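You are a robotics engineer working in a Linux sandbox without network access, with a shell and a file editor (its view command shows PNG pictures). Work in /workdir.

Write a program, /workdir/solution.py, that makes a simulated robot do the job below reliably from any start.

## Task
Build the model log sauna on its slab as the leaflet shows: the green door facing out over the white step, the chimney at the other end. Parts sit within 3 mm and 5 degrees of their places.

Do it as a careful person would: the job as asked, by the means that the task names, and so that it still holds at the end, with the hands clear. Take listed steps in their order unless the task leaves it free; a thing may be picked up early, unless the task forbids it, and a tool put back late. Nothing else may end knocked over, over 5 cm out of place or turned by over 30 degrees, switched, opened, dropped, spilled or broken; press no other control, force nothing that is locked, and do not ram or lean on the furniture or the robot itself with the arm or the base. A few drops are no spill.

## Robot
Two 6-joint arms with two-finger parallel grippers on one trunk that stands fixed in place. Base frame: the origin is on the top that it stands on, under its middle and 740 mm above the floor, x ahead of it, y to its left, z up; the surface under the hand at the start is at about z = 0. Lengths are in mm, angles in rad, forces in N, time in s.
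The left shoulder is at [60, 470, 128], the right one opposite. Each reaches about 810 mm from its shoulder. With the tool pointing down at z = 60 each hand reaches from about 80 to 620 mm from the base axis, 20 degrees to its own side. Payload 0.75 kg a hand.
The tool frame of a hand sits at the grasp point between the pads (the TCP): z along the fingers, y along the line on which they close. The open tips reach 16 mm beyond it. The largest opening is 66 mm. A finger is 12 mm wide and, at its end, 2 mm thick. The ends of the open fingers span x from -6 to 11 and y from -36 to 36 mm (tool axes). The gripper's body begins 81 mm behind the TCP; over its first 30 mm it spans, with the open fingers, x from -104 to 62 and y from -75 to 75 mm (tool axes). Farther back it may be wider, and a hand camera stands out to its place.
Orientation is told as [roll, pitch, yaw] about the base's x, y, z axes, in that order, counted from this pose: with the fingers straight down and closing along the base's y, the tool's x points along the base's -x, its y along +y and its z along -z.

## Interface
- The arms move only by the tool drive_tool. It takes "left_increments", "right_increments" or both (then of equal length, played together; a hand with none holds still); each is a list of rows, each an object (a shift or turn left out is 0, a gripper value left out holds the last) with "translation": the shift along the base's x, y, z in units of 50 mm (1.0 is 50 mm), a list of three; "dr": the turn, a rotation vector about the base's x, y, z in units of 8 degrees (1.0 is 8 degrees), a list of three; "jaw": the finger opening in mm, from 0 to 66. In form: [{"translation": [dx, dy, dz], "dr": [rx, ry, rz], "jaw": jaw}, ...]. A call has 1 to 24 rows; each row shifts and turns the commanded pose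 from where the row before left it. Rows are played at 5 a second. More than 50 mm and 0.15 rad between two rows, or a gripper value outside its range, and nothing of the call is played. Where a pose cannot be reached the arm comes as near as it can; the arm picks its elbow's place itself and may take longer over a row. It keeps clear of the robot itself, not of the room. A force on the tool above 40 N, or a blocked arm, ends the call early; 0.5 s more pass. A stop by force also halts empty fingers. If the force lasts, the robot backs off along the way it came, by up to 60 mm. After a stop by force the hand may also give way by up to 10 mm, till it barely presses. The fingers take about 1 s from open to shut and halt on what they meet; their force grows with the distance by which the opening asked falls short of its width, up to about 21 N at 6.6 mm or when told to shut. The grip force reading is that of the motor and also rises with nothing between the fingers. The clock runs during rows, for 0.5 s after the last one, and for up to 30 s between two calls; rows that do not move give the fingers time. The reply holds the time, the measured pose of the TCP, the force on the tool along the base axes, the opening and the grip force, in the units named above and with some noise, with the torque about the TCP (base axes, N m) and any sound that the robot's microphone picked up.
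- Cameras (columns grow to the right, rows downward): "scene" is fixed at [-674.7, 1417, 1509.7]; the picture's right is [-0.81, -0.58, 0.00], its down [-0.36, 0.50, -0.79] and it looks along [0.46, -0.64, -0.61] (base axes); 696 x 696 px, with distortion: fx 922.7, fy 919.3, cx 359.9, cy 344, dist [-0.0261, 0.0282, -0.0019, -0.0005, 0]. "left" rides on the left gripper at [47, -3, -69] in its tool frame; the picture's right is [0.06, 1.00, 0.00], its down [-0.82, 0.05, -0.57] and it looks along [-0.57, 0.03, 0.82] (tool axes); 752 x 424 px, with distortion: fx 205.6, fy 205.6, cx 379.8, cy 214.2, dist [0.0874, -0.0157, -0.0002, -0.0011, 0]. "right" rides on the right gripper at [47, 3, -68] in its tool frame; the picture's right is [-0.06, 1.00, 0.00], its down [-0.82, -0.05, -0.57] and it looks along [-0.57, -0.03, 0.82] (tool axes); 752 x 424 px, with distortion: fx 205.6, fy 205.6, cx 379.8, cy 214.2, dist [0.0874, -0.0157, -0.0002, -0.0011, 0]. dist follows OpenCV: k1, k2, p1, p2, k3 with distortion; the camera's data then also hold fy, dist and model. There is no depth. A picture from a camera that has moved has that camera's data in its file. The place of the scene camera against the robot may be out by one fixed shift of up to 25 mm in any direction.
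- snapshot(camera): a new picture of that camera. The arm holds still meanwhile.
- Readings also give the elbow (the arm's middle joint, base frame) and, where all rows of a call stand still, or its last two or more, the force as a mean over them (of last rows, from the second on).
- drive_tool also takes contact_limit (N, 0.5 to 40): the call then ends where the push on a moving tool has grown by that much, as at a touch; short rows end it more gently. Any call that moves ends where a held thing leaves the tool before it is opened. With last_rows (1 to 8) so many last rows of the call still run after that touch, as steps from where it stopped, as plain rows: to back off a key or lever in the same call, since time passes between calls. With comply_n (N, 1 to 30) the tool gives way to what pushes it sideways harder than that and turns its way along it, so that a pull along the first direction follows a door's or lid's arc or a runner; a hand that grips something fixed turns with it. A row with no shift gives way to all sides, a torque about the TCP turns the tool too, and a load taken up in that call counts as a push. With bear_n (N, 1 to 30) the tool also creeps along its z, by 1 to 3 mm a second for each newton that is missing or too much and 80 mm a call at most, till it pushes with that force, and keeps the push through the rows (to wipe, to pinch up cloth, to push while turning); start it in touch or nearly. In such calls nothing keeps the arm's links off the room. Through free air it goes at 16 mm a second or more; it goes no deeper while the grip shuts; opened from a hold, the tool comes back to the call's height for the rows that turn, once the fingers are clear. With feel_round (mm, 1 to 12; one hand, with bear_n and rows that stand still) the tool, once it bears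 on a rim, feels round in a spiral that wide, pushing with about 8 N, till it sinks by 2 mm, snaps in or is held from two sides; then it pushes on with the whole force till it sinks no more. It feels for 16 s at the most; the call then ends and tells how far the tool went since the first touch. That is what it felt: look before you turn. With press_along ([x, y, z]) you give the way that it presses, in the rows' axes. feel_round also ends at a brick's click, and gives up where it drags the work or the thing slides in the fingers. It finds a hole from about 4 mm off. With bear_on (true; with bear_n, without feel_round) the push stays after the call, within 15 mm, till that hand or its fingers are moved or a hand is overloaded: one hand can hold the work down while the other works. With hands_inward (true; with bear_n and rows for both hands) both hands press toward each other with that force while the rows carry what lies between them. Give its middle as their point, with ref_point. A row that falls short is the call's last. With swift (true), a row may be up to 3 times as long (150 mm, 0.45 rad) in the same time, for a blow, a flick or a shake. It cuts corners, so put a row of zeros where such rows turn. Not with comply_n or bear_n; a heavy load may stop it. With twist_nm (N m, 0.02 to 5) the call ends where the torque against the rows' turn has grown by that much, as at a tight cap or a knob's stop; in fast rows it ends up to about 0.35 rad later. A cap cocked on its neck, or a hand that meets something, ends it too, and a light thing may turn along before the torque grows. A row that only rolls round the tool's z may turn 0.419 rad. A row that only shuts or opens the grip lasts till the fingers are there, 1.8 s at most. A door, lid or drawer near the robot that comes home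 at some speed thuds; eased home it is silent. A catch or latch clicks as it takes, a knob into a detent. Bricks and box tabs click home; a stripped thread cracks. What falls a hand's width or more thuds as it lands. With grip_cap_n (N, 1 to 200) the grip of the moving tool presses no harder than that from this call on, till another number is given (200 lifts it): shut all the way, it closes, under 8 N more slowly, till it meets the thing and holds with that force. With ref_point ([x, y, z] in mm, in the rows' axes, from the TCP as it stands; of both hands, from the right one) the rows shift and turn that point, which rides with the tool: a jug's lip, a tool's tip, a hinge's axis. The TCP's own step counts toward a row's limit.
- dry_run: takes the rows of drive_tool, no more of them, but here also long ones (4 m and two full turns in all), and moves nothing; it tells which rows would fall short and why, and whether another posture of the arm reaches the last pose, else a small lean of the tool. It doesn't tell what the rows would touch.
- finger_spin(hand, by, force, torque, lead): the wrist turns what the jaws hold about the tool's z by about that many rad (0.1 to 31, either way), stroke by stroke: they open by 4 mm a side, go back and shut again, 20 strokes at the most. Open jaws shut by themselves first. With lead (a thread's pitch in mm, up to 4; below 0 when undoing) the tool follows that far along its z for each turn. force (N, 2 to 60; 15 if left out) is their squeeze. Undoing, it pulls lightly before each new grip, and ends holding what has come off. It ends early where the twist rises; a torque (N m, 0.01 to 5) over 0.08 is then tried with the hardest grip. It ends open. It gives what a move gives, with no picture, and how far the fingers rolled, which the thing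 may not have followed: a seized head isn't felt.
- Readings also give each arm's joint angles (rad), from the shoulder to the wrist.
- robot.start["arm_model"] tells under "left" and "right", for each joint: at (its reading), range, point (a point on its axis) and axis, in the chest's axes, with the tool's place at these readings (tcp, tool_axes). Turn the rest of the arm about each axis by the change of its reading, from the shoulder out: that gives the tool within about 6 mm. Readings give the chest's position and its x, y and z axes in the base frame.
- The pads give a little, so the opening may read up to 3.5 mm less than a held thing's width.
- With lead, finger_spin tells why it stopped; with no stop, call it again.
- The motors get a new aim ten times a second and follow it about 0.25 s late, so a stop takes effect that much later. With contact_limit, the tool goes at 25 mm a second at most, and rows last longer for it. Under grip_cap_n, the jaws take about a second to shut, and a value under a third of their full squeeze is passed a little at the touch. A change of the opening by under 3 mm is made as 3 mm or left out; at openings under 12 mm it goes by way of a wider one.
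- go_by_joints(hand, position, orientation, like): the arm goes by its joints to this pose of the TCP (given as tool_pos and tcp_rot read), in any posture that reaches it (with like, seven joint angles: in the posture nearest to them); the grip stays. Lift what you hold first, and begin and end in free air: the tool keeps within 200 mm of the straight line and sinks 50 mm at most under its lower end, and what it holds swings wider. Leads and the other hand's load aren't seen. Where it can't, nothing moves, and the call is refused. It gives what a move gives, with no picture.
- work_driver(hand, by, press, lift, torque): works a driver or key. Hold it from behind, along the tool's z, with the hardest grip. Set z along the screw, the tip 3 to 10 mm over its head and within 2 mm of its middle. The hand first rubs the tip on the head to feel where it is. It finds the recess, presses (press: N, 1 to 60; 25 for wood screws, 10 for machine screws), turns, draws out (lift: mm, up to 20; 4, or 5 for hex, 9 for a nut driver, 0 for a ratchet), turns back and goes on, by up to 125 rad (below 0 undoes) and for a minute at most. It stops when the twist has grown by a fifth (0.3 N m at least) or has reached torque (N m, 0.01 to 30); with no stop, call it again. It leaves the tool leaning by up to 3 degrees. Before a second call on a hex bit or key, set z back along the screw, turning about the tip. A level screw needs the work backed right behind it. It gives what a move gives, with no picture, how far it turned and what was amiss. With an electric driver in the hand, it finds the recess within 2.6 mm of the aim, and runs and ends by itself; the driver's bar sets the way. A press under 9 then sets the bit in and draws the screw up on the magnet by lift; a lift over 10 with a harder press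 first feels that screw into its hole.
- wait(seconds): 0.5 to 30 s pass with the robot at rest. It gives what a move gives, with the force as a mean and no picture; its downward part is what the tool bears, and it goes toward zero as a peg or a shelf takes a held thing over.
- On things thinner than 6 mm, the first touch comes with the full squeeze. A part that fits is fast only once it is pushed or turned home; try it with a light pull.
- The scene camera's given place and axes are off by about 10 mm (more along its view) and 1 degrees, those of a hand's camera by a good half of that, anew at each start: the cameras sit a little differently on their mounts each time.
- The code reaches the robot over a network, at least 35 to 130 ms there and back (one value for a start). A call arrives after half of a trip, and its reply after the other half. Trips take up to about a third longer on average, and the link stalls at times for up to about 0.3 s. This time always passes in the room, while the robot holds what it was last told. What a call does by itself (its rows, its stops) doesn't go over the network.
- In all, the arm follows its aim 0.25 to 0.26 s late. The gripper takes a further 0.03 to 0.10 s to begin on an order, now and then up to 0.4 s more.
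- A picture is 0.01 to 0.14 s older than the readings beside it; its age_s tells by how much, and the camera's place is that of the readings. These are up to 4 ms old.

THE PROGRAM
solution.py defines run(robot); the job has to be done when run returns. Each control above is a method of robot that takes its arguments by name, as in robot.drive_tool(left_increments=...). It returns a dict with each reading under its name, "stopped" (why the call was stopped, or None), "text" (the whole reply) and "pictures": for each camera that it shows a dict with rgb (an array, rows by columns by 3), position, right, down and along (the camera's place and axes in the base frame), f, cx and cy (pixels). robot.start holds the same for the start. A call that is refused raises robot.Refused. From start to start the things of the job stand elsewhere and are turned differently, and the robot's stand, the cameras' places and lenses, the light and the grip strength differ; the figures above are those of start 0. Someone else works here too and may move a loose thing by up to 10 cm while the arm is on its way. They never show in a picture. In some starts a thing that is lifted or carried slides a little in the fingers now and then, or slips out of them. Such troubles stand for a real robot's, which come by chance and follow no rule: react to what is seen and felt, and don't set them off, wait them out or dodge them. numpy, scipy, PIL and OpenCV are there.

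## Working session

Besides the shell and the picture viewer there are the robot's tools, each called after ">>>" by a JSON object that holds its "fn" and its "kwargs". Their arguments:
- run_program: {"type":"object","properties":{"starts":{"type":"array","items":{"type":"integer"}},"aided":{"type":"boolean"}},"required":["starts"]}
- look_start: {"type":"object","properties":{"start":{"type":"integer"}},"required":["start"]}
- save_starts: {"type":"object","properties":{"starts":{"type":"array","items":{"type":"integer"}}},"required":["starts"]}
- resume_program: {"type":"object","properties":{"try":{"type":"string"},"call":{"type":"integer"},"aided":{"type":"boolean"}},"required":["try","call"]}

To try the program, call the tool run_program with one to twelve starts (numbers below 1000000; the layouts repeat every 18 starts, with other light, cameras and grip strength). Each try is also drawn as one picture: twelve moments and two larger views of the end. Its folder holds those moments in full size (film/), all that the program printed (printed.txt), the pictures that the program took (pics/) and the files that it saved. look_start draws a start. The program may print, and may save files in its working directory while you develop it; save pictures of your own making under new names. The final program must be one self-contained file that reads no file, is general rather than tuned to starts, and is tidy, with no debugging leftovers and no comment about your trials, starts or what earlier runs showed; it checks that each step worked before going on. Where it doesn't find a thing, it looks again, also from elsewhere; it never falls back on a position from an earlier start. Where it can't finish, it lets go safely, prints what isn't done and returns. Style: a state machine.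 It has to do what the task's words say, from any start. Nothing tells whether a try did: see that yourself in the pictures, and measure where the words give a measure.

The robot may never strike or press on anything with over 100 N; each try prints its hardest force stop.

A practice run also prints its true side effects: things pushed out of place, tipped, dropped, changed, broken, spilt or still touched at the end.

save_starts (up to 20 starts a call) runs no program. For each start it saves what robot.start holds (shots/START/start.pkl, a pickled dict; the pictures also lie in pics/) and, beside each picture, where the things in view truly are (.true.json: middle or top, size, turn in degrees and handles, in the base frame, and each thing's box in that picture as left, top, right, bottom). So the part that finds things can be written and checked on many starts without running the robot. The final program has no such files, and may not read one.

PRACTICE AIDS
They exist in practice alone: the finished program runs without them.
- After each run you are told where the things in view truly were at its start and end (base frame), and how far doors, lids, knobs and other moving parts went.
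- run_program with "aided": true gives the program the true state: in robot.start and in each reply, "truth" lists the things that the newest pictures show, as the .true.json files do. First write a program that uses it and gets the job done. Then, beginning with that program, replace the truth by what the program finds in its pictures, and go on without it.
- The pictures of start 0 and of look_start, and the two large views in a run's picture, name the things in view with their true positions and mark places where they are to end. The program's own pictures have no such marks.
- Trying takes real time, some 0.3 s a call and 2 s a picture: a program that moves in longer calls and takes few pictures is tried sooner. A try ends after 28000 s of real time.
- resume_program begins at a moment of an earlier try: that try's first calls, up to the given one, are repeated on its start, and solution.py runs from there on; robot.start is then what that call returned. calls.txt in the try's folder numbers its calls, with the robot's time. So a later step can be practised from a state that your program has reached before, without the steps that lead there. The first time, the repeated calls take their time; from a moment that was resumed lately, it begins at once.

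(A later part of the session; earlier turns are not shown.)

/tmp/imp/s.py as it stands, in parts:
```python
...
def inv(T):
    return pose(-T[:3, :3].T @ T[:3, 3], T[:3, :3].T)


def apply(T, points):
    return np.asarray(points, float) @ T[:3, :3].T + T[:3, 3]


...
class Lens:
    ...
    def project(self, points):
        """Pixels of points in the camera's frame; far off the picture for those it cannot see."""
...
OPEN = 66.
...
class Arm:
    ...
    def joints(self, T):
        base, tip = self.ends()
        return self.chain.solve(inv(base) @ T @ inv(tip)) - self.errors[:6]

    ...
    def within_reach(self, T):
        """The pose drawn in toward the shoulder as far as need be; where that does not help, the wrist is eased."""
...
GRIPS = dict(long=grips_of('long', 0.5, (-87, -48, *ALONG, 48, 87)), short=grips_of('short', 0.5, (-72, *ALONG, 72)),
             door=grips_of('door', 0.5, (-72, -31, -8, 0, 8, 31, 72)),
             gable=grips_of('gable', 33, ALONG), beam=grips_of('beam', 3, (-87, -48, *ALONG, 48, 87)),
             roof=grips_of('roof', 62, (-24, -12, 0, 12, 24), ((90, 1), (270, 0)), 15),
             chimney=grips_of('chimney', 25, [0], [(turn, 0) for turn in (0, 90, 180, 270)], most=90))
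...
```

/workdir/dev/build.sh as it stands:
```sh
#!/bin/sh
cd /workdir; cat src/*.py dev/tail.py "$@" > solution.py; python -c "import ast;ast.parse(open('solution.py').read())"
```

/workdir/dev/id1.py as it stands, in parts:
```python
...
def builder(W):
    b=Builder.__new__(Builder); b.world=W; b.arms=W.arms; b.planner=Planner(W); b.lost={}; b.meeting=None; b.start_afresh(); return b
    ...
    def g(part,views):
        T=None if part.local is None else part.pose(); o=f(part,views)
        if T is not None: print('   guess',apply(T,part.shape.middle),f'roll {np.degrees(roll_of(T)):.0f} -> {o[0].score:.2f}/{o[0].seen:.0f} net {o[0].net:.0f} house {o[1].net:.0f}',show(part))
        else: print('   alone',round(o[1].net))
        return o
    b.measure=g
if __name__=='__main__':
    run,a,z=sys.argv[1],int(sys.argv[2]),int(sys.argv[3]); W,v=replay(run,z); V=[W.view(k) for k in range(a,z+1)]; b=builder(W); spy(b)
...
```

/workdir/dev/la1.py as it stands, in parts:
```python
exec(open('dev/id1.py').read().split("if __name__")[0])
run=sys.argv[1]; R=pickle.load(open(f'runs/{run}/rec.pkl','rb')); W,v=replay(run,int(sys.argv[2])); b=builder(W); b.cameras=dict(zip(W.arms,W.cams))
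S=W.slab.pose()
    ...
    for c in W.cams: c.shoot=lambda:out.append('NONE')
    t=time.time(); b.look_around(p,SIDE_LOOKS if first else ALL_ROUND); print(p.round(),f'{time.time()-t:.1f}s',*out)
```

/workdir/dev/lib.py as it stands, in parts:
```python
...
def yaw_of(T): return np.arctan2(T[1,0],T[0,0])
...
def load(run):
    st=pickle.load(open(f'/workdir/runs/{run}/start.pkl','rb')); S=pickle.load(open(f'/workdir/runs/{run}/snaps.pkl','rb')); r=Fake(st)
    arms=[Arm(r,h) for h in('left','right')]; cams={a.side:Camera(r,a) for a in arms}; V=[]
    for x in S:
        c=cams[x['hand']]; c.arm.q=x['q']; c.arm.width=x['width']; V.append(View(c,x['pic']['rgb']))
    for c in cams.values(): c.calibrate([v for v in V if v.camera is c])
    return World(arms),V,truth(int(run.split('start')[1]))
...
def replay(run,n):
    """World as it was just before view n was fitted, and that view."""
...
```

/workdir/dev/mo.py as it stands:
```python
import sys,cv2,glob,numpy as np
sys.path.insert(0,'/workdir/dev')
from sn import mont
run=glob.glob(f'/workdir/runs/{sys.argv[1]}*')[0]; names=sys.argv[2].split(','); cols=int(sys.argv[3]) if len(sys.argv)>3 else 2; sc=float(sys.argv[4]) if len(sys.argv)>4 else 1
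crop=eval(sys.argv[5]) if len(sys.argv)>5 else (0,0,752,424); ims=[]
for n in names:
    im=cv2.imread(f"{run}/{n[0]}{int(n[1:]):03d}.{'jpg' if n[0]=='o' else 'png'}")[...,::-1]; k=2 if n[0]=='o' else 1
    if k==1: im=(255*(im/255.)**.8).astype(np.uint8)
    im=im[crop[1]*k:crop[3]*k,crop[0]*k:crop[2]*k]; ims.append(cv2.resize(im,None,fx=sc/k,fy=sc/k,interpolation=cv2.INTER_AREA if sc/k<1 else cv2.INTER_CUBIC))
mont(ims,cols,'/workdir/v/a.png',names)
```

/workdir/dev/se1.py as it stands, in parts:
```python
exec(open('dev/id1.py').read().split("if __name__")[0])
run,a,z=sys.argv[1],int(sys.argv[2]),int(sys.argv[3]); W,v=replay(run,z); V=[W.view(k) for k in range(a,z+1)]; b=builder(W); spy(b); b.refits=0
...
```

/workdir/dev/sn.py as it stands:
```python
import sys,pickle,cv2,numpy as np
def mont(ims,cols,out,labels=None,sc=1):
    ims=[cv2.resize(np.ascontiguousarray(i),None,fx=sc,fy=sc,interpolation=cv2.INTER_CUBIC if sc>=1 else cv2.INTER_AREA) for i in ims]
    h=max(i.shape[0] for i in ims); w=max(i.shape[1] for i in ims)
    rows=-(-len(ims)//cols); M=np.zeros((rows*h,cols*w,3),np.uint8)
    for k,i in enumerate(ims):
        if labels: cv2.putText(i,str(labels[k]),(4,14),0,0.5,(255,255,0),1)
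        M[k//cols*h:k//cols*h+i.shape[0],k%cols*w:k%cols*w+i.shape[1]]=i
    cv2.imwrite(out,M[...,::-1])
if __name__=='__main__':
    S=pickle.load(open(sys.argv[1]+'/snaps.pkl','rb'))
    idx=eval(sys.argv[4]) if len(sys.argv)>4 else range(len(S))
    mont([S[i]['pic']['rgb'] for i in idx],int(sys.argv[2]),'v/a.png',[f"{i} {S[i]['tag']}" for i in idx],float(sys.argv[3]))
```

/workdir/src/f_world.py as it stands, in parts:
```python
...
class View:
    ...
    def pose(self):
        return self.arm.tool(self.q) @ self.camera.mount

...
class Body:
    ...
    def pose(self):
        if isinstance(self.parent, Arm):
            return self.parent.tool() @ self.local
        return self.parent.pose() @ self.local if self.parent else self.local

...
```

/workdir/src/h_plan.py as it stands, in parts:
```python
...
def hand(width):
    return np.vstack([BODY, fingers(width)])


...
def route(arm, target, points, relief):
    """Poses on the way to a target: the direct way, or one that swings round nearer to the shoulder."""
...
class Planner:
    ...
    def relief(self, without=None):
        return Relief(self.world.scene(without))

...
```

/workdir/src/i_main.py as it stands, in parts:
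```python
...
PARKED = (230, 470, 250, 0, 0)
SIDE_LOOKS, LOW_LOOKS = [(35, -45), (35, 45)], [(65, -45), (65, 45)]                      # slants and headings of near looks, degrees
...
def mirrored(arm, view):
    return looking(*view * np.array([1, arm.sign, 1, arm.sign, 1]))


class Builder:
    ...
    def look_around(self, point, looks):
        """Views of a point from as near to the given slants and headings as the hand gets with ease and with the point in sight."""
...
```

```bash
cd /workdir; export OMP_NUM_THREADS=1 OPENBLAS_NUM_THREADS=1; cat > dev/la2.py <<'E'
exec(open('dev/id1.py').read().split("if __name__")[0])
print('chimney grips',sorted({round(np.degrees(np.arcsin(g.pose[2,0]))) for g in GRIPS['chimney']}),len(GRIPS['chimney']))
for run in sys.argv[1:]:
  R=pickle.load(open(f'runs/{run}/rec.pkl','rb')); W,v=replay(run,len(R)-1); b=builder(W); b.cameras=dict(zip(W.arms,W.cams))
  S=W.slab.pose(); p=apply(S,(0,0,50)); print(run,p,round(np.degrees(yaw_of(S))))
  for first in (0,1):
    b.arm=W.arms[first]
    for a in W.arms: a.q=a.joints(mirrored(a,PARKED))
    out=[]
    def shoot_from(T):
        a=b.arm; T=a.within_reach(T); path=route(a,T,hand(OPEN),b.planner.relief()); over=max(map(a.overreach,path)); q5=max(a.joints(X)[4] for X in path); q5m=min(a.joints(X)[4] for X in path)
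        a.q=a.joints(T); cam=b.cameras[a]; E=T@cam.mount; px=cam.lens.project(apply(inv(E),p)); d=E[:3,3]-p
        out.append(f"[{a.side[0]} n{len(path)} over{over:.0f} px{px.round().astype(int).tolist()} d{np.linalg.norm(d):.0f} el{np.degrees(np.arcsin(d[2]/np.linalg.norm(d))):.0f} az{np.degrees(np.arctan2(d[1],d[0])):.0f} z{T[2,3]:.0f}]"); return 1
    b.shoot_from=shoot_from; b.go=lambda *a,**k:None
    for c in W.cams: c.shoot=lambda:out.append('NONE')
    t=time.time(); b.look_around(p,LOW_LOOKS); print('  ',f'{time.time()-t:.1f}s',*out)
E
timeout 250 python dev/la2.py 024_start220 024_start222 024_start232 024_start233 024_start234 024_start235 024_start236 024_start237 024_start240 024_start241; cat /tmp/a1.txt | cut -c1-200
```

```text
chimney grips [-90, -82, -75, -68, -60, -53, -45, -38, -30, -22, -15, -7, 0, 7, 15, 22, 30, 38, 45, 53, 60, 68, 75, 82, 90] 100
024_start220 [343.73 -16.52  50.15] -89
   2.5s [l n19 over0 px[376, 125] d260 el25 az75 z154] [l n35 over0 px[376, 125] d260 el25 az150 z154]
   2.6s [r n18 over0 px[382, 126] d260 el25 az-152 z155] [r n35 over0 px[382, 126] d260 el25 az-77 z155]
024_start222 [267.51   1.56  49.86] 0
   2.5s [l n20 over0 px[375, 126] d260 el25 az69 z159] [l n36 over0 px[375, 126] d260 el25 az144 z159]
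   2.1s [r n19 over0 px[383, 124] d260 el25 az-144 z151] [r n36 over0 px[383, 124] d260 el25 az-69 z151]
024_start232 [220.06 -52.93  50.03] -108
   2.5s [l n19 over0 px[375, 126] d260 el25 az62 z156] [l n33 over0 px[375, 126] d260 el25 az122 z156]
   2.6s [r n23 over0 px[384, 123] d320 el25 az-156 z177] [r n40 over0 px[384, 123] d260 el25 az-66 z151]
024_start233 [248.85  11.57  50.14] 83
   2.1s [l n20 over0 px[375, 124] d260 el25 az67 z164] [l n36 over0 px[375, 124] d260 el25 az142 z164]
   1.7s [r n19 over0 px[383, 125] d260 el25 az-141 z156] [r n36 over0 px[383, 125] d260 el25 az-66 z156]
024_start234 [315.03   7.47  50.17] -91
   2.0s [l n20 over0 px[376, 125] d260 el25 az74 z157] [l n36 over0 px[376, 125] d260 el25 az149 z157]
   1.9s [r n18 over0 px[382, 125] d260 el25 az-148 z159] [r n35 over0 px[382, 125] d260 el25 az-73 z159]
024_start235 [264.19   0.13  50.04] -109
   2.4s [l n19 over0 px[378, 126] d260 el25 az68 z160] [l n35 over0 px[378, 126] d320 el25 az143 z185]
   2.6s [r n19 over0 px[384, 124] d260 el25 az-143 z152] [r n37 over0 px[384, 124] d320 el25 az-68 z177]
024_start236 [323.48  -9.08  50.16] -81
   2.1s [l n19 over0 px[376, 126] d260 el25 az74 z155] [l n35 over0 px[376, 126] d260 el25 az149 z155]
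   2.6s [r n19 over0 px[382, 126] d260 el25 az-150 z158] [r n35 over0 px[382, 126] d260 el25 az-75 z158]
024_start237 [304.67 -27.32  49.87] -87
   2.4s [l n19 over0 px[376, 126] d260 el25 az71 z159] [l n34 over0 px[376, 126] d260 el25 az146 z159]
   2.6s [r n19 over0 px[384, 125] d260 el25 az-149 z157] [r n36 over0 px[384, 125] d260 el25 az-74 z157]
024_start240 [268.05   1.36  49.93] 0
   2.5s [l n20 over0 px[376, 124] d260 el25 az69 z155] [l n36 over0 px[376, 124] d260 el25 az144 z155]
   2.4s [r n18 over0 px[383, 126] d260 el25 az-144 z154] [r n36 over0 px[383, 126] d260 el25 az-69 z154]
024_start241 [342.21  -4.34  49.74] -86
   2.1s [l n19 over0 px[374, 122] d260 el25 az76 z157] [l n35 over0 px[374, 122] d260 el25 az151 z157]
   2.3s [r n18 over0 px[381, 125] d260 el25 az-151 z159] [r n35 over0 px[381, 125] d260 el25 az-76 z159]
['chimney']
lost ['roof']
   alone -645
   guess [351.63 -15.85 123.92] roll 0 -> 0.29/650 net -133 house -14 [351.97 -16.76 123.35] x [ 0.02 -1.   -0.01] z [ 0.03 -0.01  1.  ] roll 0 goal False
   guess [351.63 -15.84 128.92] roll 0 -> 0.32/657 net -62 house -7 [356.44 -15.82 129.2 ] x [ 0.01 -1.   -0.  ] z [ 0.01 -0.    1.  ] roll 0 goal False
   guess [362.01 -15.77 123.  ] roll 0 -> 0.50/662 net 64 house -6 [366.31 -16.14 125.04] x [-0.02  1.   -0.02] z [0.02 0.02 1.  ] roll 0 goal False
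   guess [362.01 -15.77 123.  ] roll 0 -> 0.15/542 net -323 house -237 [363.74 -14.12 124.34] x [-1.   -0.06  0.01] z [ 0.01 -0.03  1.  ] roll 0 goal False
   guess [362.01 -15.77 123.  ] roll 0 -> 0.57/653 net 73 house 4 [365.74 -15.87 124.23] x [ 0.03 -1.    0.04] z [0.02 0.04 1.  ] roll 0 goal False
   guess [362.01 -15.77 123.  ] roll 0 -> -0.16/634 net -421 house -230 [365.04 -16.39 124.97] x [ 1.    0.05 -0.02] z [ 0.03 -0.04  1.  ] roll 0 goal False
   guess [385.21 -42.26 130.98] roll 31 -> 0.20/732 net -372 house -246 [385.69 -39.44 130.93] x [0.69 0.72 0.11] z [ 0.35 -0.46  0.82] roll 0 goal False
   guess [385.21 -42.26 130.98] roll -8 -> -0.12/698 net -474 house -146 [386.17 -41.72 130.68] x [-0.63  0.52  0.57] z [ 0.35 -0.47  0.81] roll 0 goal False
   guess [385.21 -42.26 130.98] roll -31 -> 0.19/714 net -372 house -240 [384.05 -41.9  131.67] x [-0.68 -0.73 -0.12] z [ 0.34 -0.45  0.82] roll 0 goal False
   guess [385.21 -42.26 130.98] roll 8 -> 0.16/703 net -417 house -138 [385.03 -43.02 131.77] x [ 0.62 -0.56 -0.55] z [ 0.33 -0.45  0.83] roll 0 goal False
   guess [401.88 -60.55 111.52] roll 41 -> 0.26/635 net -233 house -375 [400.67 -58.18 110.15] x [0.88 0.48 0.02] z [ 0.3  -0.58  0.75] roll 0 goal False
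   guess [401.88 -60.55 111.52] roll -2 -> -0.17/655 net -377 house -286 [404.88 -59.92 108.41] x [-0.42  0.62  0.67] z [ 0.32 -0.59  0.74] roll 0 goal False
   guess [401.88 -60.55 111.52] roll -41 -> 0.22/627 net -274 house -356 [400.19 -57.56 113.57] x [-0.89 -0.45 -0.04] z [ 0.26 -0.59  0.76] roll 0 goal False
   guess [401.88 -60.55 111.52] roll 2 -> 0.16/654 net -359 house -271 [404.45 -60.3  109.75] x [ 0.42 -0.63 -0.66] z [ 0.3  -0.58  0.75] roll 0 goal False
   guess [364.72 -25.35 125.88] roll -1 -> 0.62/658 net 204 house 3 [365.5  -21.64 130.82] x [0.01 1.   0.06] z [-0.06 -0.06  1.  ] roll 0 goal False
   guess [364.72 -25.35 125.88] roll -7 -> 0.17/575 net -339 house -192 [370.26 -24.35 127.06] x [-1.   -0.01  0.01] z [ 0.02 -0.14  0.99] roll 0 goal False
   guess [364.72 -25.35 125.88] roll 1 -> 0.67/652 net 325 house 5 [365.68 -18.95 130.2 ] x [-0.01 -1.   -0.02] z [-0.05 -0.02  1.  ] roll 0 goal False
   guess [364.72 -25.35 125.88] roll 7 -> -0.00/656 net -407 house -187 [370.19 -25.44 129.01] x [ 1.   -0.01  0.  ] z [-0.   -0.16  0.99] roll 0 goal False
   alone 11
   guess [413.67 -20.59 175.98] roll 3 -> 0.38/154 net -22 house 11 [410.55 -19.8  176.77] x [-0.01 -1.   -0.03] z [-0.08 -0.03  1.  ] roll 0 goal False
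   guess [399.73 -41.32 187.31] roll 0 -> -0.09/197 net -110 house 11 [399.12 -37.58 187.3 ] x [0.78 0.63 0.01] z [-0.09  0.1   0.99] roll 0 goal False
   guess [399.73 -41.32 187.31] roll 0 -> 0.03/191 net -87 house 11 [398.92 -37.95 186.07] x [ 0.39  0.92 -0.05] z [-0.06  0.08  0.99] roll 0 goal False
   guess [399.73 -41.32 187.31] roll 0 -> 0.11/206 net -75 house 11 [397.55 -38.55 187.16] x [-0.14  0.99 -0.04] z [-0.06  0.03  1.  ] roll 0 goal False
   guess [399.73 -41.32 187.31] roll 180 -> 0.30/159 net -55 house 11 [396.29 -39.36 187.14] x [0.8 0.6 0. ] z [-0.03  0.04 -1.  ] roll 0 goal False
   guess [399.73 -41.32 187.31] roll 180 -> 0.37/155 net -37 house 11 [396.41 -37.86 188.04] x [0.4  0.92 0.  ] z [-0.14  0.06 -0.99] roll 0 goal False
   guess [399.73 -41.32 187.31] roll 180 -> 0.38/156 net -28 house 10 [398.16 -39.16 189.46] x [-0.13  0.99  0.02] z [-0.02  0.02 -1.  ] roll 0 goal False
   guess [403.02 -30.31 177.49] roll 90 -> 0.44/174 net -13 house 11 [402.52 -32.26 176.86] x [-0.86  0.52  0.01] z [ 0.51  0.85 -0.09] roll 0 goal False
   guess [403.02 -30.31 177.49] roll 90 -> 0.46/181 net -9 house 11 [402.64 -30.16 176.01] x [-0.71  0.49  0.51] z [ 0.52  0.85 -0.08] roll 0 goal False
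   guess [403.02 -30.31 177.49] roll 90 -> 0.45/166 net 1 house 11 [402.27 -30.66 179.09] x [-0.41  0.29  0.86] z [ 0.45  0.89 -0.08] roll 0 goal False
   guess [403.02 -30.31 177.49] roll -90 -> 0.42/189 net -23 house 11 [403.4  -27.78 181.08] x [-0.84  0.54  0.04] z [-0.53 -0.84  0.1 ] roll 0 goal False
   guess [403.02 -30.31 177.49] roll -90 -> 0.43/176 net -25 house 11 [402.25 -29.43 179.22] x [-0.72  0.46  0.52] z [-0.53 -0.85  0.02] roll 0 goal False
   guess [403.02 -30.31 177.49] roll -90 -> 0.37/162 net -30 house 10 [401.14 -26.42 176.25] x [-0.4   0.3   0.86] z [-0.63 -0.77 -0.02] roll 0 goal False
   guess [402.36 -30.15 174.73] roll -132 -> 0.46/128 net -9 house 11 [399.02 -29.71 173.81] x [-0.92  0.37  0.13] z [-0.35 -0.66 -0.67] roll 0 goal False
   guess [402.36 -30.15 174.73] roll -133 -> 0.46/121 net -12 house 11 [403.29 -28.61 174.36] x [-0.68  0.69 -0.24] z [-0.38 -0.61 -0.69] roll 0 goal False
   guess [402.36 -30.15 174.73] roll -144 -> 0.53/113 net 1 house 11 [403.73 -29.93 174.88] x [-0.35  0.72 -0.59] z [-0.32 -0.69 -0.65] roll 0 goal False
   guess [402.36 -30.15 174.73] roll 48 -> 0.48/174 net 2 house 11 [401.52 -29.61 172.75] x [-0.94  0.33  0.09] z [0.33 0.77 0.56] roll 0 goal False
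   guess [402.36 -30.15 174.73] roll 47 -> 0.41/176 net -19 house 11 [401.58 -30.92 176.06] x [-0.74  0.61 -0.28] z [0.3  0.68 0.67] roll 0 goal False
   guess [402.36 -30.15 174.73] roll 36 -> 0.56/151 net 16 house 11 [403.57 -29.74 174.01] x [-0.36  0.71 -0.6 ] z [0.33 0.7  0.63] roll 0 goal False
176 s
roof [365.68 -18.95 130.2 ] x [-0.01 -1.   -0.02] z [-0.05 -0.02  1.  ] roll 0 goal False [ 2.45 23.65 95.9 ] None
chimney MISSING None None
```

```bash
cd /workdir; export OMP_NUM_THREADS=1 OPENBLAS_NUM_THREADS=1; python dev/mo.py 024_start238 v122,v123,v124,v125 2 1.5 "(200,0,560,280)"; sh dev/build.sh; mkdir -p /tmp/imp; cd /tmp/imp && cp /workdir/solution.py s.py && python -c "import s; print('ok')"
```

```text
ok
```

View /workdir/v/a.png

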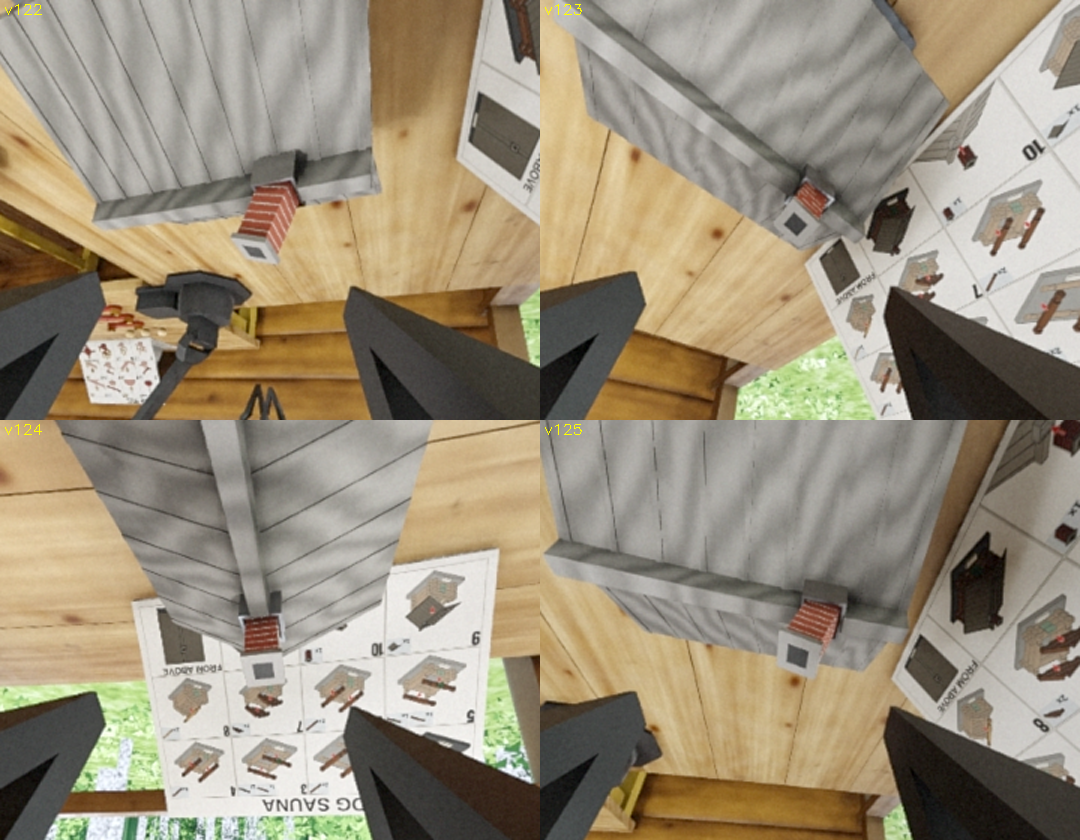

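>>> {"fn": "run_program", "kwargs": {"starts": [242,243,244,245,246,247,248,249,250,251,252,253], "aided": false}}

```text
start 242: the program ran to its end; ended at 980 s after 528 calls; force stops 0; side effects: none; picture: runs/025_start242/film.png
truly, at the start (base frame, mm): slate slab middle [309.0, 5.0, 15.0], turned -81.0 degrees; long log middle [214.0, 149.0, 12.0], turned -7.0 degrees; long log middle [378.0, -149.0, 12.0], turned 10.0 degrees; door log middle [202.0, 371.0, 12.0], turned 73.0 degrees; short log middle [245.0, -371.0, 12.0], turned 125.0 degrees; long log middle [230.0, 211.0, 12.0], turned -5.0 degrees; long log middle [362.0, -205.0, 12.0], turned 1.0 degrees; door log middle [280.0, 484.0, 12.0], turned 87.0 degrees; short log middle [397.0, -398.0, 12.0], turned -73.0 degrees; long log middle [312.0, 265.0, 12.0], turned 0.0 degrees; long log middle [279.0, -253.0, 12.0], turned -175.0 degrees; gable middle [364.0, 312.0, 28.0], turned 178.0 degrees; gable middle [426.0, -517.0, 28.0], turned -174.0 degrees; ridge beam middle [485.0, 320.0, 9.0], turned -85.0 degrees; model roof middle [613.0, -286.0, 34.0], turned -93.0 degrees; model chimney middle [365.0, 173.0, 23.0], turned 50.0 degrees
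truly, at the end (base frame, mm): slate slab middle [309.0, 5.0, 15.0], turned -81.0 degrees; long log middle [308.0, 61.0, 30.0], turned 9.0 degrees; long log middle [326.0, -48.0, 30.0], turned 9.0 degrees; door log middle [247.0, -6.0, 66.0], turned -81.0 degrees; short log middle [386.0, 17.0, 66.0], turned 100.0 degrees; long log middle [308.0, 60.0, 54.0], turned 9.0 degrees; long log middle [327.0, -48.0, 78.0], turned 10.0 degrees; door log middle [246.0, -6.0, 42.0], turned -81.0 degrees; short log middle [386.0, 17.0, 42.0], turned -81.0 degrees; long log middle [308.0, 60.0, 78.0], turned 10.0 degrees; long log middle [326.0, -49.0, 54.0], turned -171.0 degrees; gable middle [387.0, 17.0, 106.0], turned -81.0 degrees; gable middle [248.0, -6.0, 106.0], turned -80.0 degrees; ridge beam middle [318.0, 6.0, 126.0], turned 9.0 degrees; model roof middle [318.0, 6.0, 124.0], turned -81.0 degrees; model chimney middle [367.0, 14.0, 167.0], turned 100.0 degrees
The sauna is built.
real 3125 cpu 271 sim 980 calls 528 pics 108 roof[0.1 1.3] roof[-1.   1.4][0.2 0.9]

start 243: the program ran to its end; ended at 1059 s after 579 calls; force stops 0; side effects: none; picture: runs/025_start243/film.png
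truly, at the start (base frame, mm): slate slab middle [339.0, -16.0, 15.0], turned -88.0 degrees; long log middle [347.0, 143.0, 12.0], turned 16.0 degrees; long log middle [332.0, -144.0, 12.0], turned -4.0 degrees; door log middle [227.0, 359.0, 12.0], turned -134.0 degrees; short log middle [212.0, -380.0, 12.0], turned -35.0 degrees; long log middle [306.0, 207.0, 12.0], turned 179.0 degrees; long log middle [250.0, -203.0, 12.0], turned -3.0 degrees; door log middle [334.0, 424.0, 12.0], turned -81.0 degrees; short log middle [328.0, -460.0, 12.0], turned 77.0 degrees; long log middle [271.0, 261.0, 12.0], turned 5.0 degrees; long log middle [108.0, -128.0, 12.0], turned -161.0 degrees; gable middle [408.0, 363.0, 28.0], turned 84.0 degrees; gable middle [441.0, -385.0, 28.0], turned -83.0 degrees; ridge beam middle [479.0, 275.0, 9.0], turned -90.0 degrees; model roof middle [644.0, -361.0, 34.0], turned -176.0 degrees; model chimney middle [525.0, 188.0, 23.0], turned 81.0 degrees
truly, at the end (base frame, mm): slate slab middle [339.0, -16.0, 15.0], turned -88.0 degrees; long log middle [345.0, 39.0, 30.0], turned 2.0 degrees; long log middle [349.0, -71.0, 30.0], turned 2.0 degrees; door log middle [277.0, -18.0, 66.0], turned -88.0 degrees; short log middle [418.0, -13.0, 66.0], turned -88.0 degrees; long log middle [346.0, 39.0, 54.0], turned -178.0 degrees; long log middle [349.0, -71.0, 54.0], turned 2.0 degrees; door log middle [276.0, -18.0, 42.0], turned -88.0 degrees; short log middle [417.0, -13.0, 42.0], turned 92.0 degrees; long log middle [345.0, 39.0, 78.0], turned 2.0 degrees; long log middle [349.0, -71.0, 78.0], turned -178.0 degrees; gable middle [277.0, -19.0, 106.0], turned -88.0 degrees; ridge beam middle [347.0, -17.0, 126.0], turned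 -178.0 degrees; model roof middle [348.0, -16.0, 124.0], turned -88.0 degrees; model chimney middle [398.0, -15.0, 167.0], turned 2.0 degrees; pail stave middle [335.0, 861.0, 66.0], turned -90.0 degrees
The sauna is built.
real 3238 cpu 299 sim 1059 calls 579 pics 112 roof[-0.   0.5] roof[-0.8  0.4][0.6 0. ]

start 244: the program ran to its end; ended at 1171 s after 609 calls; force stops 0; side effects: none; picture: runs/025_start244/film.png
truly, at the start (base frame, mm): slate slab middle [304.0, 25.0, 15.0], turned 88.0 degrees; long log middle [335.0, 152.0, 12.0], turned -3.0 degrees; long log middle [241.0, -124.0, 12.0], turned -17.0 degrees; door log middle [257.0, 389.0, 12.0], turned -100.0 degrees; short log middle [213.0, -362.0, 12.0], turned 120.0 degrees; long log middle [338.0, 207.0, 12.0], turned -3.0 degrees; long log middle [264.0, -215.0, 12.0], turned -2.0 degrees; door log middle [333.0, 413.0, 12.0], turned -87.0 degrees; short log middle [319.0, -382.0, 12.0], turned -106.0 degrees; long log middle [256.0, 255.0, 12.0], turned 4.0 degrees; long log middle [348.0, -258.0, 12.0], turned -2.0 degrees; gable middle [400.0, 410.0, 28.0], turned -93.0 degrees; gable middle [416.0, -367.0, 28.0], turned -99.0 degrees; ridge beam middle [502.0, 340.0, 9.0], turned 92.0 degrees; model roof middle [596.0, -281.0, 34.0], turned -176.0 degrees; model chimney middle [489.0, 27.0, 23.0], turned 27.0 degrees
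truly, at the end (base frame, mm): slate slab middle [304.0, 25.0, 15.0], turned 88.0 degrees; long log middle [298.0, 80.0, 30.0], turned -2.0 degrees; long log middle [294.0, -30.0, 30.0], turned -2.0 degrees; door log middle [367.0, 23.0, 66.0], turned 88.0 degrees; short log middle [226.0, 28.0, 66.0], turned -92.0 degrees; long log middle [298.0, 81.0, 54.0], turned -2.0 degrees; long log middle [294.0, -30.0, 54.0], turned -2.0 degrees; door log middle [367.0, 23.0, 42.0], turned 88.0 degrees; short log middle [226.0, 28.0, 42.0], turned -92.0 degrees; long log middle [297.0, 80.0, 78.0], turned -2.0 degrees; long log middle [294.0, -30.0, 78.0], turned -2.0 degrees; gable middle [225.0, 27.0, 106.0], turned -92.0 degrees; gable middle [366.0, 22.0, 106.0], turned -92.0 degrees; ridge beam middle [296.0, 24.0, 126.0], turned -2.0 degrees; model roof middle [297.0, 24.0, 124.0], turned 88.0 degrees; model chimney middle [247.0, 26.0, 167.0], turned 89.0 degrees
The sauna is built.
real 3593 cpu 338 sim 1170 calls 609 pics 125 roof[ 1.1 -0.8] roof[ 0.7 -1.1][ 0. -1.] WALLCAP

start 245: the program ran to its end; ended at 1105 s after 576 calls; force stops 0; side effects: none; picture: runs/025_start245/film.png
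truly, at the start (base frame, mm): slate slab middle [289.0, -25.0, 15.0], turned -90.0 degrees; long log middle [149.0, 119.0, 12.0], turned -174.0 degrees; long log middle [321.0, -154.0, 12.0], turned 6.0 degrees; door log middle [255.0, 409.0, 12.0], turned -57.0 degrees; short log middle [234.0, -383.0, 12.0], turned -40.0 degrees; long log middle [285.0, 208.0, 12.0], turned 0.0 degrees; long log middle [246.0, -210.0, 12.0], turned 177.0 degrees; door log middle [340.0, 402.0, 12.0], turned -91.0 degrees; short log middle [364.0, -375.0, 12.0], turned -93.0 degrees; long log middle [336.0, 254.0, 12.0], turned -2.0 degrees; long log middle [330.0, -256.0, 12.0], turned 3.0 degrees; gable middle [407.0, 392.0, 28.0], turned -97.0 degrees; gable middle [415.0, -464.0, 28.0], turned 97.0 degrees; ridge beam middle [517.0, 353.0, 9.0], turned 99.0 degrees; model roof middle [581.0, -358.0, 34.0], turned 86.0 degrees; model chimney middle [425.0, 144.0, 23.0], turned 23.0 degrees
truly, at the end (base frame, mm): slate slab middle [289.0, -25.0, 15.0], turned -90.0 degrees; long log middle [297.0, 29.0, 78.0], turned 180.0 degrees; long log middle [297.0, -80.0, 30.0], turned 0.0 degrees; door log middle [226.0, -25.0, 66.0], turned -91.0 degrees; short log middle [367.0, -26.0, 66.0], turned -91.0 degrees; long log middle [297.0, 30.0, 30.0], turned 0.0 degrees; long log middle [297.0, -80.0, 54.0], turned 180.0 degrees; door log middle [226.0, -24.0, 42.0], turned -90.0 degrees; short log middle [368.0, -25.0, 42.0], turned -90.0 degrees; long log middle [297.0, 30.0, 54.0], turned 0.0 degrees; long log middle [297.0, -81.0, 78.0], turned 0.0 degrees; gable middle [367.0, -27.0, 106.0], turned -90.0 degrees; gable middle [227.0, -26.0, 106.0], turned 90.0 degrees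; ridge beam middle [297.0, -27.0, 126.0], turned 180.0 degrees; model roof middle [297.0, -27.0, 124.0], turned -90.0 degrees; model chimney middle [347.0, -27.0, 167.0], turned 0.0 degrees
The sauna is built.
real 3430 cpu 350 sim 1105 calls 576 pics 122 search@205 search@380 roof[ 1.3 -0. ] roof[0.  0.5][1.5 0.2]

start 246: the program ran to its end; ended at 1127 s after 573 calls; force stops 0; side effects: none; picture: runs/025_start246/film.png
truly, at the start (base frame, mm): slate slab middle [316.0, -42.0, 15.0], turned -98.0 degrees; long log middle [206.0, 99.0, 12.0], turned 0.0 degrees; long log middle [320.0, -185.0, 12.0], turned -1.0 degrees; door log middle [114.0, 334.0, 12.0], turned -161.0 degrees; short log middle [228.0, -531.0, 12.0], turned 91.0 degrees; long log middle [247.0, 152.0, 12.0], turned 7.0 degrees; long log middle [281.0, -228.0, 12.0], turned 1.0 degrees; door log middle [366.0, 327.0, 12.0], turned -80.0 degrees; short log middle [308.0, -469.0, 12.0], turned -87.0 degrees; long log middle [265.0, 212.0, 12.0], turned 3.0 degrees; long log middle [237.0, -286.0, 12.0], turned -179.0 degrees; gable middle [413.0, 461.0, 28.0], turned -5.0 degrees; gable middle [370.0, -467.0, 28.0], turned -102.0 degrees; ridge beam middle [465.0, 227.0, 9.0], turned -90.0 degrees; model roof middle [558.0, -442.0, 34.0], turned 148.0 degrees; model chimney middle [476.0, 59.0, 23.0], turned -97.0 degrees
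truly, at the end (base frame, mm): slate slab middle [316.0, -42.0, 15.0], turned -98.0 degrees; long log middle [332.0, 11.0, 30.0], turned -8.0 degrees; long log middle [316.0, -98.0, 30.0], turned -8.0 degrees; door log middle [254.0, -33.0, 66.0], turned -98.0 degrees; short log middle [394.0, -53.0, 66.0], turned 82.0 degrees; long log middle [333.0, 11.0, 54.0], turned -8.0 degrees; long log middle [317.0, -98.0, 54.0], turned -8.0 degrees; door log middle [254.0, -33.0, 42.0], turned -98.0 degrees; short log middle [394.0, -54.0, 42.0], turned -98.0 degrees; long log middle [332.0, 11.0, 78.0], turned -8.0 degrees; long log middle [317.0, -98.0, 78.0], turned 172.0 degrees; gable middle [394.0, -53.0, 106.0], turned 82.0 degrees; gable middle [255.0, -33.0, 106.0], turned -98.0 degrees; ridge beam middle [324.0, -42.0, 126.0], turned -8.0 degrees; model roof middle [325.0, -43.0, 124.0], turned -98.0 degrees; model chimney middle [375.0, -50.0, 167.0], turned -98.0 degrees
The sauna is built.
real 3635 cpu 389 sim 1127 calls 573 pics 122 search@95 search@236 roof[0.5 0.7] WALLCAP

start 247: the program ran to its end; ended at 1483 s after 661 calls; force stops 0; side effects: none; picture: runs/025_start247/film.png
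truly, at the start (base frame, mm): slate slab middle [344.0, -80.0, 15.0], turned -88.0 degrees; long log middle [236.0, 69.0, 12.0], turned 169.0 degrees; long log middle [396.0, -213.0, 12.0], turned 1.0 degrees; door log middle [184.0, 311.0, 12.0], turned -78.0 degrees; short log middle [237.0, -430.0, 12.0], turned -17.0 degrees; long log middle [240.0, 140.0, 12.0], turned -2.0 degrees; long log middle [366.0, -260.0, 12.0], turned -1.0 degrees; door log middle [292.0, 335.0, 12.0], turned -104.0 degrees; short log middle [394.0, -429.0, 12.0], turned -89.0 degrees; long log middle [329.0, 217.0, 12.0], turned 2.0 degrees; long log middle [314.0, -308.0, 12.0], turned 0.0 degrees; gable middle [465.0, 388.0, 28.0], turned -91.0 degrees; gable middle [439.0, -437.0, 28.0], turned -87.0 degrees; ridge beam middle [556.0, 262.0, 9.0], turned 8.0 degrees; model roof middle [614.0, -444.0, 34.0], turned -126.0 degrees; model chimney middle [393.0, 52.0, 23.0], turned 103.0 degrees
truly, at the end (base frame, mm): slate slab middle [344.0, -80.0, 15.0], turned -88.0 degrees; long log middle [349.0, -25.0, 54.0], turned -177.0 degrees; long log middle [354.0, -135.0, 30.0], turned 3.0 degrees; door log middle [280.0, -83.0, 66.0], turned -87.0 degrees; short log middle [421.0, -77.0, 42.0], turned -87.0 degrees; long log middle [348.0, -25.0, 78.0], turned 3.0 degrees; long log middle [349.0, -25.0, 30.0], turned 3.0 degrees; door log middle [280.0, -84.0, 42.0], turned -87.0 degrees; short log middle [421.0, -76.0, 66.0], turned 93.0 degrees; long log middle [228.0, 161.0, 10.0], turned 59.0 degrees; long log middle [354.0, -135.0, 54.0], turned 3.0 degrees; gable middle [465.0, 388.0, 28.0], turned -91.0 degrees; gable middle [439.0, -437.0, 28.0], turned -87.0 degrees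; ridge beam middle [140.0, -162.0, 9.0], turned -90.0 degrees; model roof middle [614.0, -444.0, 34.0], turned -126.0 degrees; model chimney middle [393.0, 52.0, 23.0], turned 103.0 degrees
Not placed: long, gable, gable, beam, roof, chimney
real 4394 cpu 604 sim 1483 calls 661 pics 134 set_aside@444 offer@444 recover@454 set_aside@462 offer@462 recover@471 set_aside@479 offer@479 recover@488 set_aside@496 offer@496 recover@505 set_aside@513 offer@513 recover@521 set_aside@529 offer@529 set_aside@546 offer@546 recover@555 set_aside@564 offer@564 recover@572 set_aside@580 offer@580 recover@588 set_aside@596 offer@596 recover@605 set_aside@613 offer@613 recover@620 set_aside@627 offer@627 set_aside@644

start 248: the program ran to its end; ended at 1134 s after 585 calls; force stops 0; side effects: none; picture: runs/025_start248/film.png
truly, at the start (base frame, mm): slate slab middle [328.0, -1.0, 15.0], turned -87.0 degrees; long log middle [359.0, 138.0, 12.0], turned 2.0 degrees; long log middle [364.0, -156.0, 12.0], turned 3.0 degrees; door log middle [239.0, 390.0, 12.0], turned -120.0 degrees; short log middle [138.0, -286.0, 12.0], turned 91.0 degrees; long log middle [219.0, 206.0, 12.0], turned -3.0 degrees; long log middle [400.0, -205.0, 12.0], turned -1.0 degrees; door log middle [354.0, 378.0, 12.0], turned -87.0 degrees; short log middle [316.0, -368.0, 12.0], turned -66.0 degrees; long log middle [264.0, 257.0, 12.0], turned -2.0 degrees; long log middle [289.0, -253.0, 12.0], turned -4.0 degrees; gable middle [421.0, 404.0, 28.0], turned -95.0 degrees; gable middle [413.0, -381.0, 28.0], turned -74.0 degrees; ridge beam middle [498.0, 375.0, 9.0], turned 94.0 degrees; model roof middle [593.0, -403.0, 34.0], turned 21.0 degrees; model chimney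 middle [490.0, 178.0, 23.0], turned 169.0 degrees
truly, at the end (base frame, mm): slate slab middle [328.0, -1.0, 15.0], turned -87.0 degrees; long log middle [334.0, 55.0, 30.0], turned 3.0 degrees; long log middle [340.0, -55.0, 30.0], turned 3.0 degrees; door log middle [265.0, -4.0, 66.0], turned -87.0 degrees; short log middle [406.0, 4.0, 66.0], turned -87.0 degrees; long log middle [333.0, 55.0, 54.0], turned 3.0 degrees; long log middle [340.0, -55.0, 54.0], turned 3.0 degrees; door log middle [265.0, -4.0, 42.0], turned -87.0 degrees; short log middle [406.0, 4.0, 42.0], turned -87.0 degrees; long log middle [333.0, 55.0, 78.0], turned 3.0 degrees; long log middle [340.0, -55.0, 78.0], turned 3.0 degrees; gable middle [406.0, 5.0, 106.0], turned -87.0 degrees; gable middle [266.0, -4.0, 106.0], turned -86.0 degrees; ridge beam middle [336.0, 1.0, 126.0], turned 3.0 degrees; model roof middle [337.0, 0.0, 124.0], turned -87.0 degrees; model chimney middle [386.0, 3.0, 167.0], turned 94.0 degrees
The sauna is built.
real 3426 cpu 331 sim 1134 calls 585 pics 122 search@145 roof[-0.7  0.8] roof[-1.3  0.3][-0.2 -0.2]

start 249: the program ran to its end; ended at 1126 s after 589 calls; force stops 0; side effects: none; picture: runs/025_start249/film.png
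truly, at the start (base frame, mm): slate slab middle [302.0, -2.0, 15.0], turned 2.0 degrees; long log middle [353.0, 151.0, 12.0], turned -6.0 degrees; long log middle [279.0, -166.0, 12.0], turned 4.0 degrees; door log middle [303.0, 399.0, 12.0], turned -93.0 degrees; short log middle [173.0, -329.0, 12.0], turned -175.0 degrees; long log middle [272.0, 203.0, 12.0], turned -2.0 degrees; long log middle [377.0, -210.0, 12.0], turned -1.0 degrees; door log middle [363.0, 421.0, 12.0], turned -78.0 degrees; short log middle [329.0, -373.0, 12.0], turned -110.0 degrees; long log middle [348.0, 253.0, 12.0], turned 0.0 degrees; long log middle [319.0, -257.0, 12.0], turned -2.0 degrees; gable middle [240.0, 398.0, 28.0], turned 101.0 degrees; gable middle [404.0, -370.0, 28.0], turned -83.0 degrees; ridge beam middle [487.0, 258.0, 9.0], turned -88.0 degrees; model roof middle [588.0, -355.0, 34.0], turned 104.0 degrees; model chimney middle [408.0, 201.0, 23.0], turned 172.0 degrees
truly, at the end (base frame, mm): slate slab middle [302.0, -2.0, 15.0], turned 2.0 degrees; long log middle [246.0, 4.0, 30.0], turned -88.0 degrees; long log middle [356.0, 8.0, 54.0], turned -88.0 degrees; door log middle [304.0, -65.0, 66.0], turned 2.0 degrees; long log middle [356.0, 8.0, 30.0], turned 92.0 degrees; long log middle [246.0, 4.0, 78.0], turned 92.0 degrees; door log middle [303.0, -65.0, 42.0], turned 2.0 degrees; long log middle [246.0, 4.0, 54.0], turned -88.0 degrees; long log middle [356.0, 8.0, 78.0], turned -88.0 degrees; gable middle [303.0, -65.0, 106.0], turned 2.0 degrees; ridge beam middle [301.0, 6.0, 126.0], turned -88.0 degrees; model roof middle [301.0, 5.0, 124.0], turned 2.0 degrees; model chimney middle [444.0, 182.0, 23.0], turned 176.0 degrees
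Not placed: chimney
real 3661 cpu 432 sim 1126 calls 589 pics 123 search@70 search@226 roof[-1.8  1.3]REDO WALLCAP

start 250: the program ran to its end; ended at 1072 s after 521 calls; force stops 0; side effects: none; picture: runs/025_start250/film.png
truly, at the start (base frame, mm): slate slab middle [220.0, -51.0, 15.0], turned -107.0 degrees; long log middle [250.0, 101.0, 12.0], turned 3.0 degrees; long log middle [277.0, -199.0, 12.0], turned -1.0 degrees; door log middle [154.0, 333.0, 12.0], turned 77.0 degrees; short log middle [226.0, -537.0, 12.0], turned -101.0 degrees; long log middle [277.0, 166.0, 12.0], turned 0.0 degrees; long log middle [260.0, -254.0, 12.0], turned 6.0 degrees; door log middle [244.0, 352.0, 12.0], turned -91.0 degrees; short log middle [341.0, -466.0, 12.0], turned -67.0 degrees; long log middle [269.0, 215.0, 12.0], turned -2.0 degrees; long log middle [282.0, -303.0, 12.0], turned 3.0 degrees; gable middle [376.0, 372.0, 28.0], turned -91.0 degrees; gable middle [521.0, -518.0, 28.0], turned -129.0 degrees; ridge beam middle [540.0, 359.0, 9.0], turned 28.0 degrees; model roof middle [513.0, -330.0, 34.0], turned -86.0 degrees; model chimney middle [409.0, 115.0, 23.0], turned 148.0 degrees
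truly, at the end (base frame, mm): slate slab middle [220.0, -51.0, 15.0], turned -107.0 degrees; long log middle [244.0, 0.0, 30.0], turned -17.0 degrees; long log middle [212.0, -105.0, 30.0], turned -17.0 degrees; door log middle [160.0, -32.0, 66.0], turned -108.0 degrees; short log middle [295.0, -74.0, 66.0], turned -107.0 degrees; long log middle [244.0, 0.0, 54.0], turned -17.0 degrees; long log middle [211.0, -105.0, 54.0], turned -17.0 degrees; door log middle [160.0, -31.0, 42.0], turned -107.0 degrees; short log middle [295.0, -74.0, 42.0], turned 73.0 degrees; long log middle [244.0, -1.0, 78.0], turned -17.0 degrees; long log middle [211.0, -106.0, 78.0], turned -17.0 degrees; gable middle [160.0, -33.0, 106.0], turned -107.0 degrees; gable middle [295.0, -74.0, 106.0], turned -107.0 degrees; ridge beam middle [227.0, -54.0, 126.0], turned -17.0 degrees; model roof middle [227.0, -53.0, 124.0], turned -107.0 degrees; model chimney middle [274.0, -68.0, 167.0], turned 163.0 degrees
The sauna is built.
real 3461 cpu 343 sim 1072 calls 521 pics 115 search@102 roof[-0.6 -1. ] roof[-1.3 -1.2][ 0.3 -1.3]

start 251: the program ran to its end; ended at 1011 s after 555 calls; force stops 0; side effects: none; picture: runs/025_start251/film.png
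truly, at the start (base frame, mm): slate slab middle [250.0, 15.0, 15.0], turned 83.0 degrees; long log middle [271.0, 166.0, 12.0], turned -4.0 degrees; long log middle [237.0, -139.0, 12.0], turned 0.0 degrees; door log middle [165.0, 336.0, 12.0], turned 83.0 degrees; short log middle [227.0, -369.0, 12.0], turned 137.0 degrees; long log middle [317.0, 211.0, 12.0], turned 2.0 degrees; long log middle [248.0, -201.0, 12.0], turned 2.0 degrees; door log middle [250.0, 360.0, 12.0], turned -110.0 degrees; short log middle [341.0, -404.0, 12.0], turned -78.0 degrees; long log middle [353.0, 254.0, 12.0], turned 0.0 degrees; long log middle [340.0, -252.0, 12.0], turned 1.0 degrees; gable middle [537.0, 397.0, 28.0], turned 11.0 degrees; gable middle [409.0, -420.0, 28.0], turned 84.0 degrees; ridge beam middle [522.0, 182.0, 9.0], turned 84.0 degrees; model roof middle [622.0, -329.0, 34.0], turned -113.0 degrees; model chimney middle [439.0, 93.0, 23.0], turned 37.0 degrees
truly, at the end (base frame, mm): slate slab middle [250.0, 15.0, 15.0], turned 83.0 degrees; long log middle [248.0, 70.0, 30.0], turned -7.0 degrees; long log middle [235.0, -39.0, 30.0], turned -7.0 degrees; door log middle [312.0, 7.0, 66.0], turned 83.0 degrees; short log middle [172.0, 24.0, 66.0], turned 83.0 degrees; long log middle [249.0, 71.0, 54.0], turned -7.0 degrees; long log middle [235.0, -39.0, 54.0], turned -7.0 degrees; door log middle [312.0, 7.0, 42.0], turned 83.0 degrees; short log middle [172.0, 24.0, 42.0], turned -97.0 degrees; long log middle [249.0, 70.0, 78.0], turned -7.0 degrees; long log middle [235.0, -40.0, 78.0], turned -7.0 degrees; gable middle [172.0, 23.0, 106.0], turned -97.0 degrees; gable middle [312.0, 6.0, 106.0], turned 83.0 degrees; ridge beam middle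 [242.0, 14.0, 126.0], turned -7.0 degrees; model roof middle [242.0, 15.0, 124.0], turned 83.0 degrees; model chimney middle [192.0, 21.0, 167.0], turned -6.0 degrees
The sauna is built.
real 3285 cpu 342 sim 1011 calls 555 pics 116 search@71 roof[ 1.1 -0.2] roof[ 0.9 -0.1][-0.6  0.1]

start 252: the program ran to its end; ended at 1111 s after 574 calls; force stops 0; side effects: none; picture: runs/025_start252/film.png
truly, at the start (base frame, mm): slate slab middle [308.0, 8.0, 15.0], turned -90.0 degrees; long log middle [339.0, 133.0, 12.0], turned 1.0 degrees; long log middle [375.0, -120.0, 12.0], turned 6.0 degrees; door log middle [249.0, 363.0, 12.0], turned 6.0 degrees; short log middle [235.0, -362.0, 12.0], turned 37.0 degrees; long log middle [249.0, 196.0, 12.0], turned 12.0 degrees; long log middle [300.0, -189.0, 12.0], turned -8.0 degrees; door log middle [359.0, 375.0, 12.0], turned -90.0 degrees; short log middle [364.0, -402.0, 12.0], turned -81.0 degrees; long log middle [310.0, 261.0, 12.0], turned 0.0 degrees; long log middle [275.0, -250.0, 12.0], turned 5.0 degrees; gable middle [416.0, 371.0, 28.0], turned -103.0 degrees; gable middle [539.0, -430.0, 28.0], turned 158.0 degrees; ridge beam middle [470.0, 241.0, 9.0], turned -92.0 degrees; model roof middle [592.0, -254.0, 34.0], turned -93.0 degrees; model chimney middle [478.0, 63.0, 23.0], turned 79.0 degrees
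truly, at the end (base frame, mm): slate slab middle [308.0, 8.0, 15.0], turned -90.0 degrees; long log middle [317.0, 63.0, 30.0], turned 0.0 degrees; long log middle [316.0, -47.0, 30.0], turned 0.0 degrees; door log middle [246.0, 8.0, 42.0], turned -90.0 degrees; short log middle [388.0, 8.0, 66.0], turned -90.0 degrees; long log middle [317.0, 63.0, 54.0], turned 0.0 degrees; long log middle [317.0, -47.0, 54.0], turned 0.0 degrees; door log middle [246.0, 8.0, 66.0], turned -90.0 degrees; short log middle [387.0, 8.0, 42.0], turned -90.0 degrees; long log middle [318.0, 62.0, 78.0], turned 0.0 degrees; long log middle [318.0, -48.0, 78.0], turned 0.0 degrees; gable middle [247.0, 7.0, 106.0], turned -90.0 degrees; ridge beam middle [318.0, 8.0, 126.0], turned 180.0 degrees; model roof middle [318.0, 7.0, 124.0], turned -90.0 degrees; model chimney middle [369.0, 7.0, 167.0], turned 90.0 degrees
The sauna is built.
real 3536 cpu 310 sim 1110 calls 574 pics 119 roof[0.8 1.5]REDO roof[ 0.1 -0.4] roof[-0.2  1.7][1.2 1.5] WALLCAP

start 253: the program ran to its end; ended at 1110 s after 579 calls; force stops 0; side effects: none; picture: runs/025_start253/film.png
truly, at the start (base frame, mm): slate slab middle [266.0, -2.0, 15.0], turned -109.0 degrees; long log middle [325.0, 162.0, 12.0], turned 3.0 degrees; long log middle [307.0, -160.0, 12.0], turned 1.0 degrees; door log middle [219.0, 357.0, 12.0], turned -9.0 degrees; short log middle [149.0, -279.0, 12.0], turned -105.0 degrees; long log middle [326.0, 211.0, 12.0], turned -5.0 degrees; long log middle [369.0, -206.0, 12.0], turned 5.0 degrees; door log middle [386.0, 404.0, 12.0], turned -105.0 degrees; short log middle [329.0, -440.0, 12.0], turned 88.0 degrees; long log middle [311.0, 263.0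, 12.0], turned 4.0 degrees; long log middle [302.0, -276.0, 12.0], turned 6.0 degrees; gable middle [555.0, 439.0, 28.0], turned 62.0 degrees; gable middle [478.0, -473.0, 28.0], turned -10.0 degrees; ridge beam middle [526.0, 168.0, 9.0], turned 87.0 degrees; model roof middle [619.0, -279.0, 34.0], turned -9.0 degrees; model chimney middle [465.0, 154.0, 23.0], turned -31.0 degrees
truly, at the end (base frame, mm): slate slab middle [266.0, -2.0, 15.0], turned -109.0 degrees; long log middle [292.0, 47.0, 30.0], turned -19.0 degrees; long log middle [256.0, -57.0, 30.0], turned -19.0 degrees; door log middle [207.0, 20.0, 66.0], turned -109.0 degrees; short log middle [340.0, -28.0, 42.0], turned -109.0 degrees; long log middle [292.0, 49.0, 78.0], turned 161.0 degrees; long log middle [256.0, -56.0, 54.0], turned -19.0 degrees; door log middle [207.0, 19.0, 42.0], turned -109.0 degrees; short log middle [340.0, -27.0, 66.0], turned 71.0 degrees; long log middle [256.0, -55.0, 78.0], turned 161.0 degrees; long log middle [292.0, 48.0, 54.0], turned -19.0 degrees; gable middle [208.0, 20.0, 106.0], turned 71.0 degrees; gable middle [340.0, -26.0, 106.0], turned 71.0 degrees; ridge beam middle [526.0, 168.0, 9.0], turned 87.0 degrees; model roof middle [619.0, -279.0, 34.0], turned -9.0 degrees; model chimney middle [465.0, 154.0, 23.0], turned -31.0 degrees
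Not placed: beam, roof, chimney
real 3538 cpu 435 sim 1110 calls 579 pics 115 search@220 recover@272 STOP@274 recover@274 search@277 set_aside@413 offer@413 set_aside@432 WALLCAP
```

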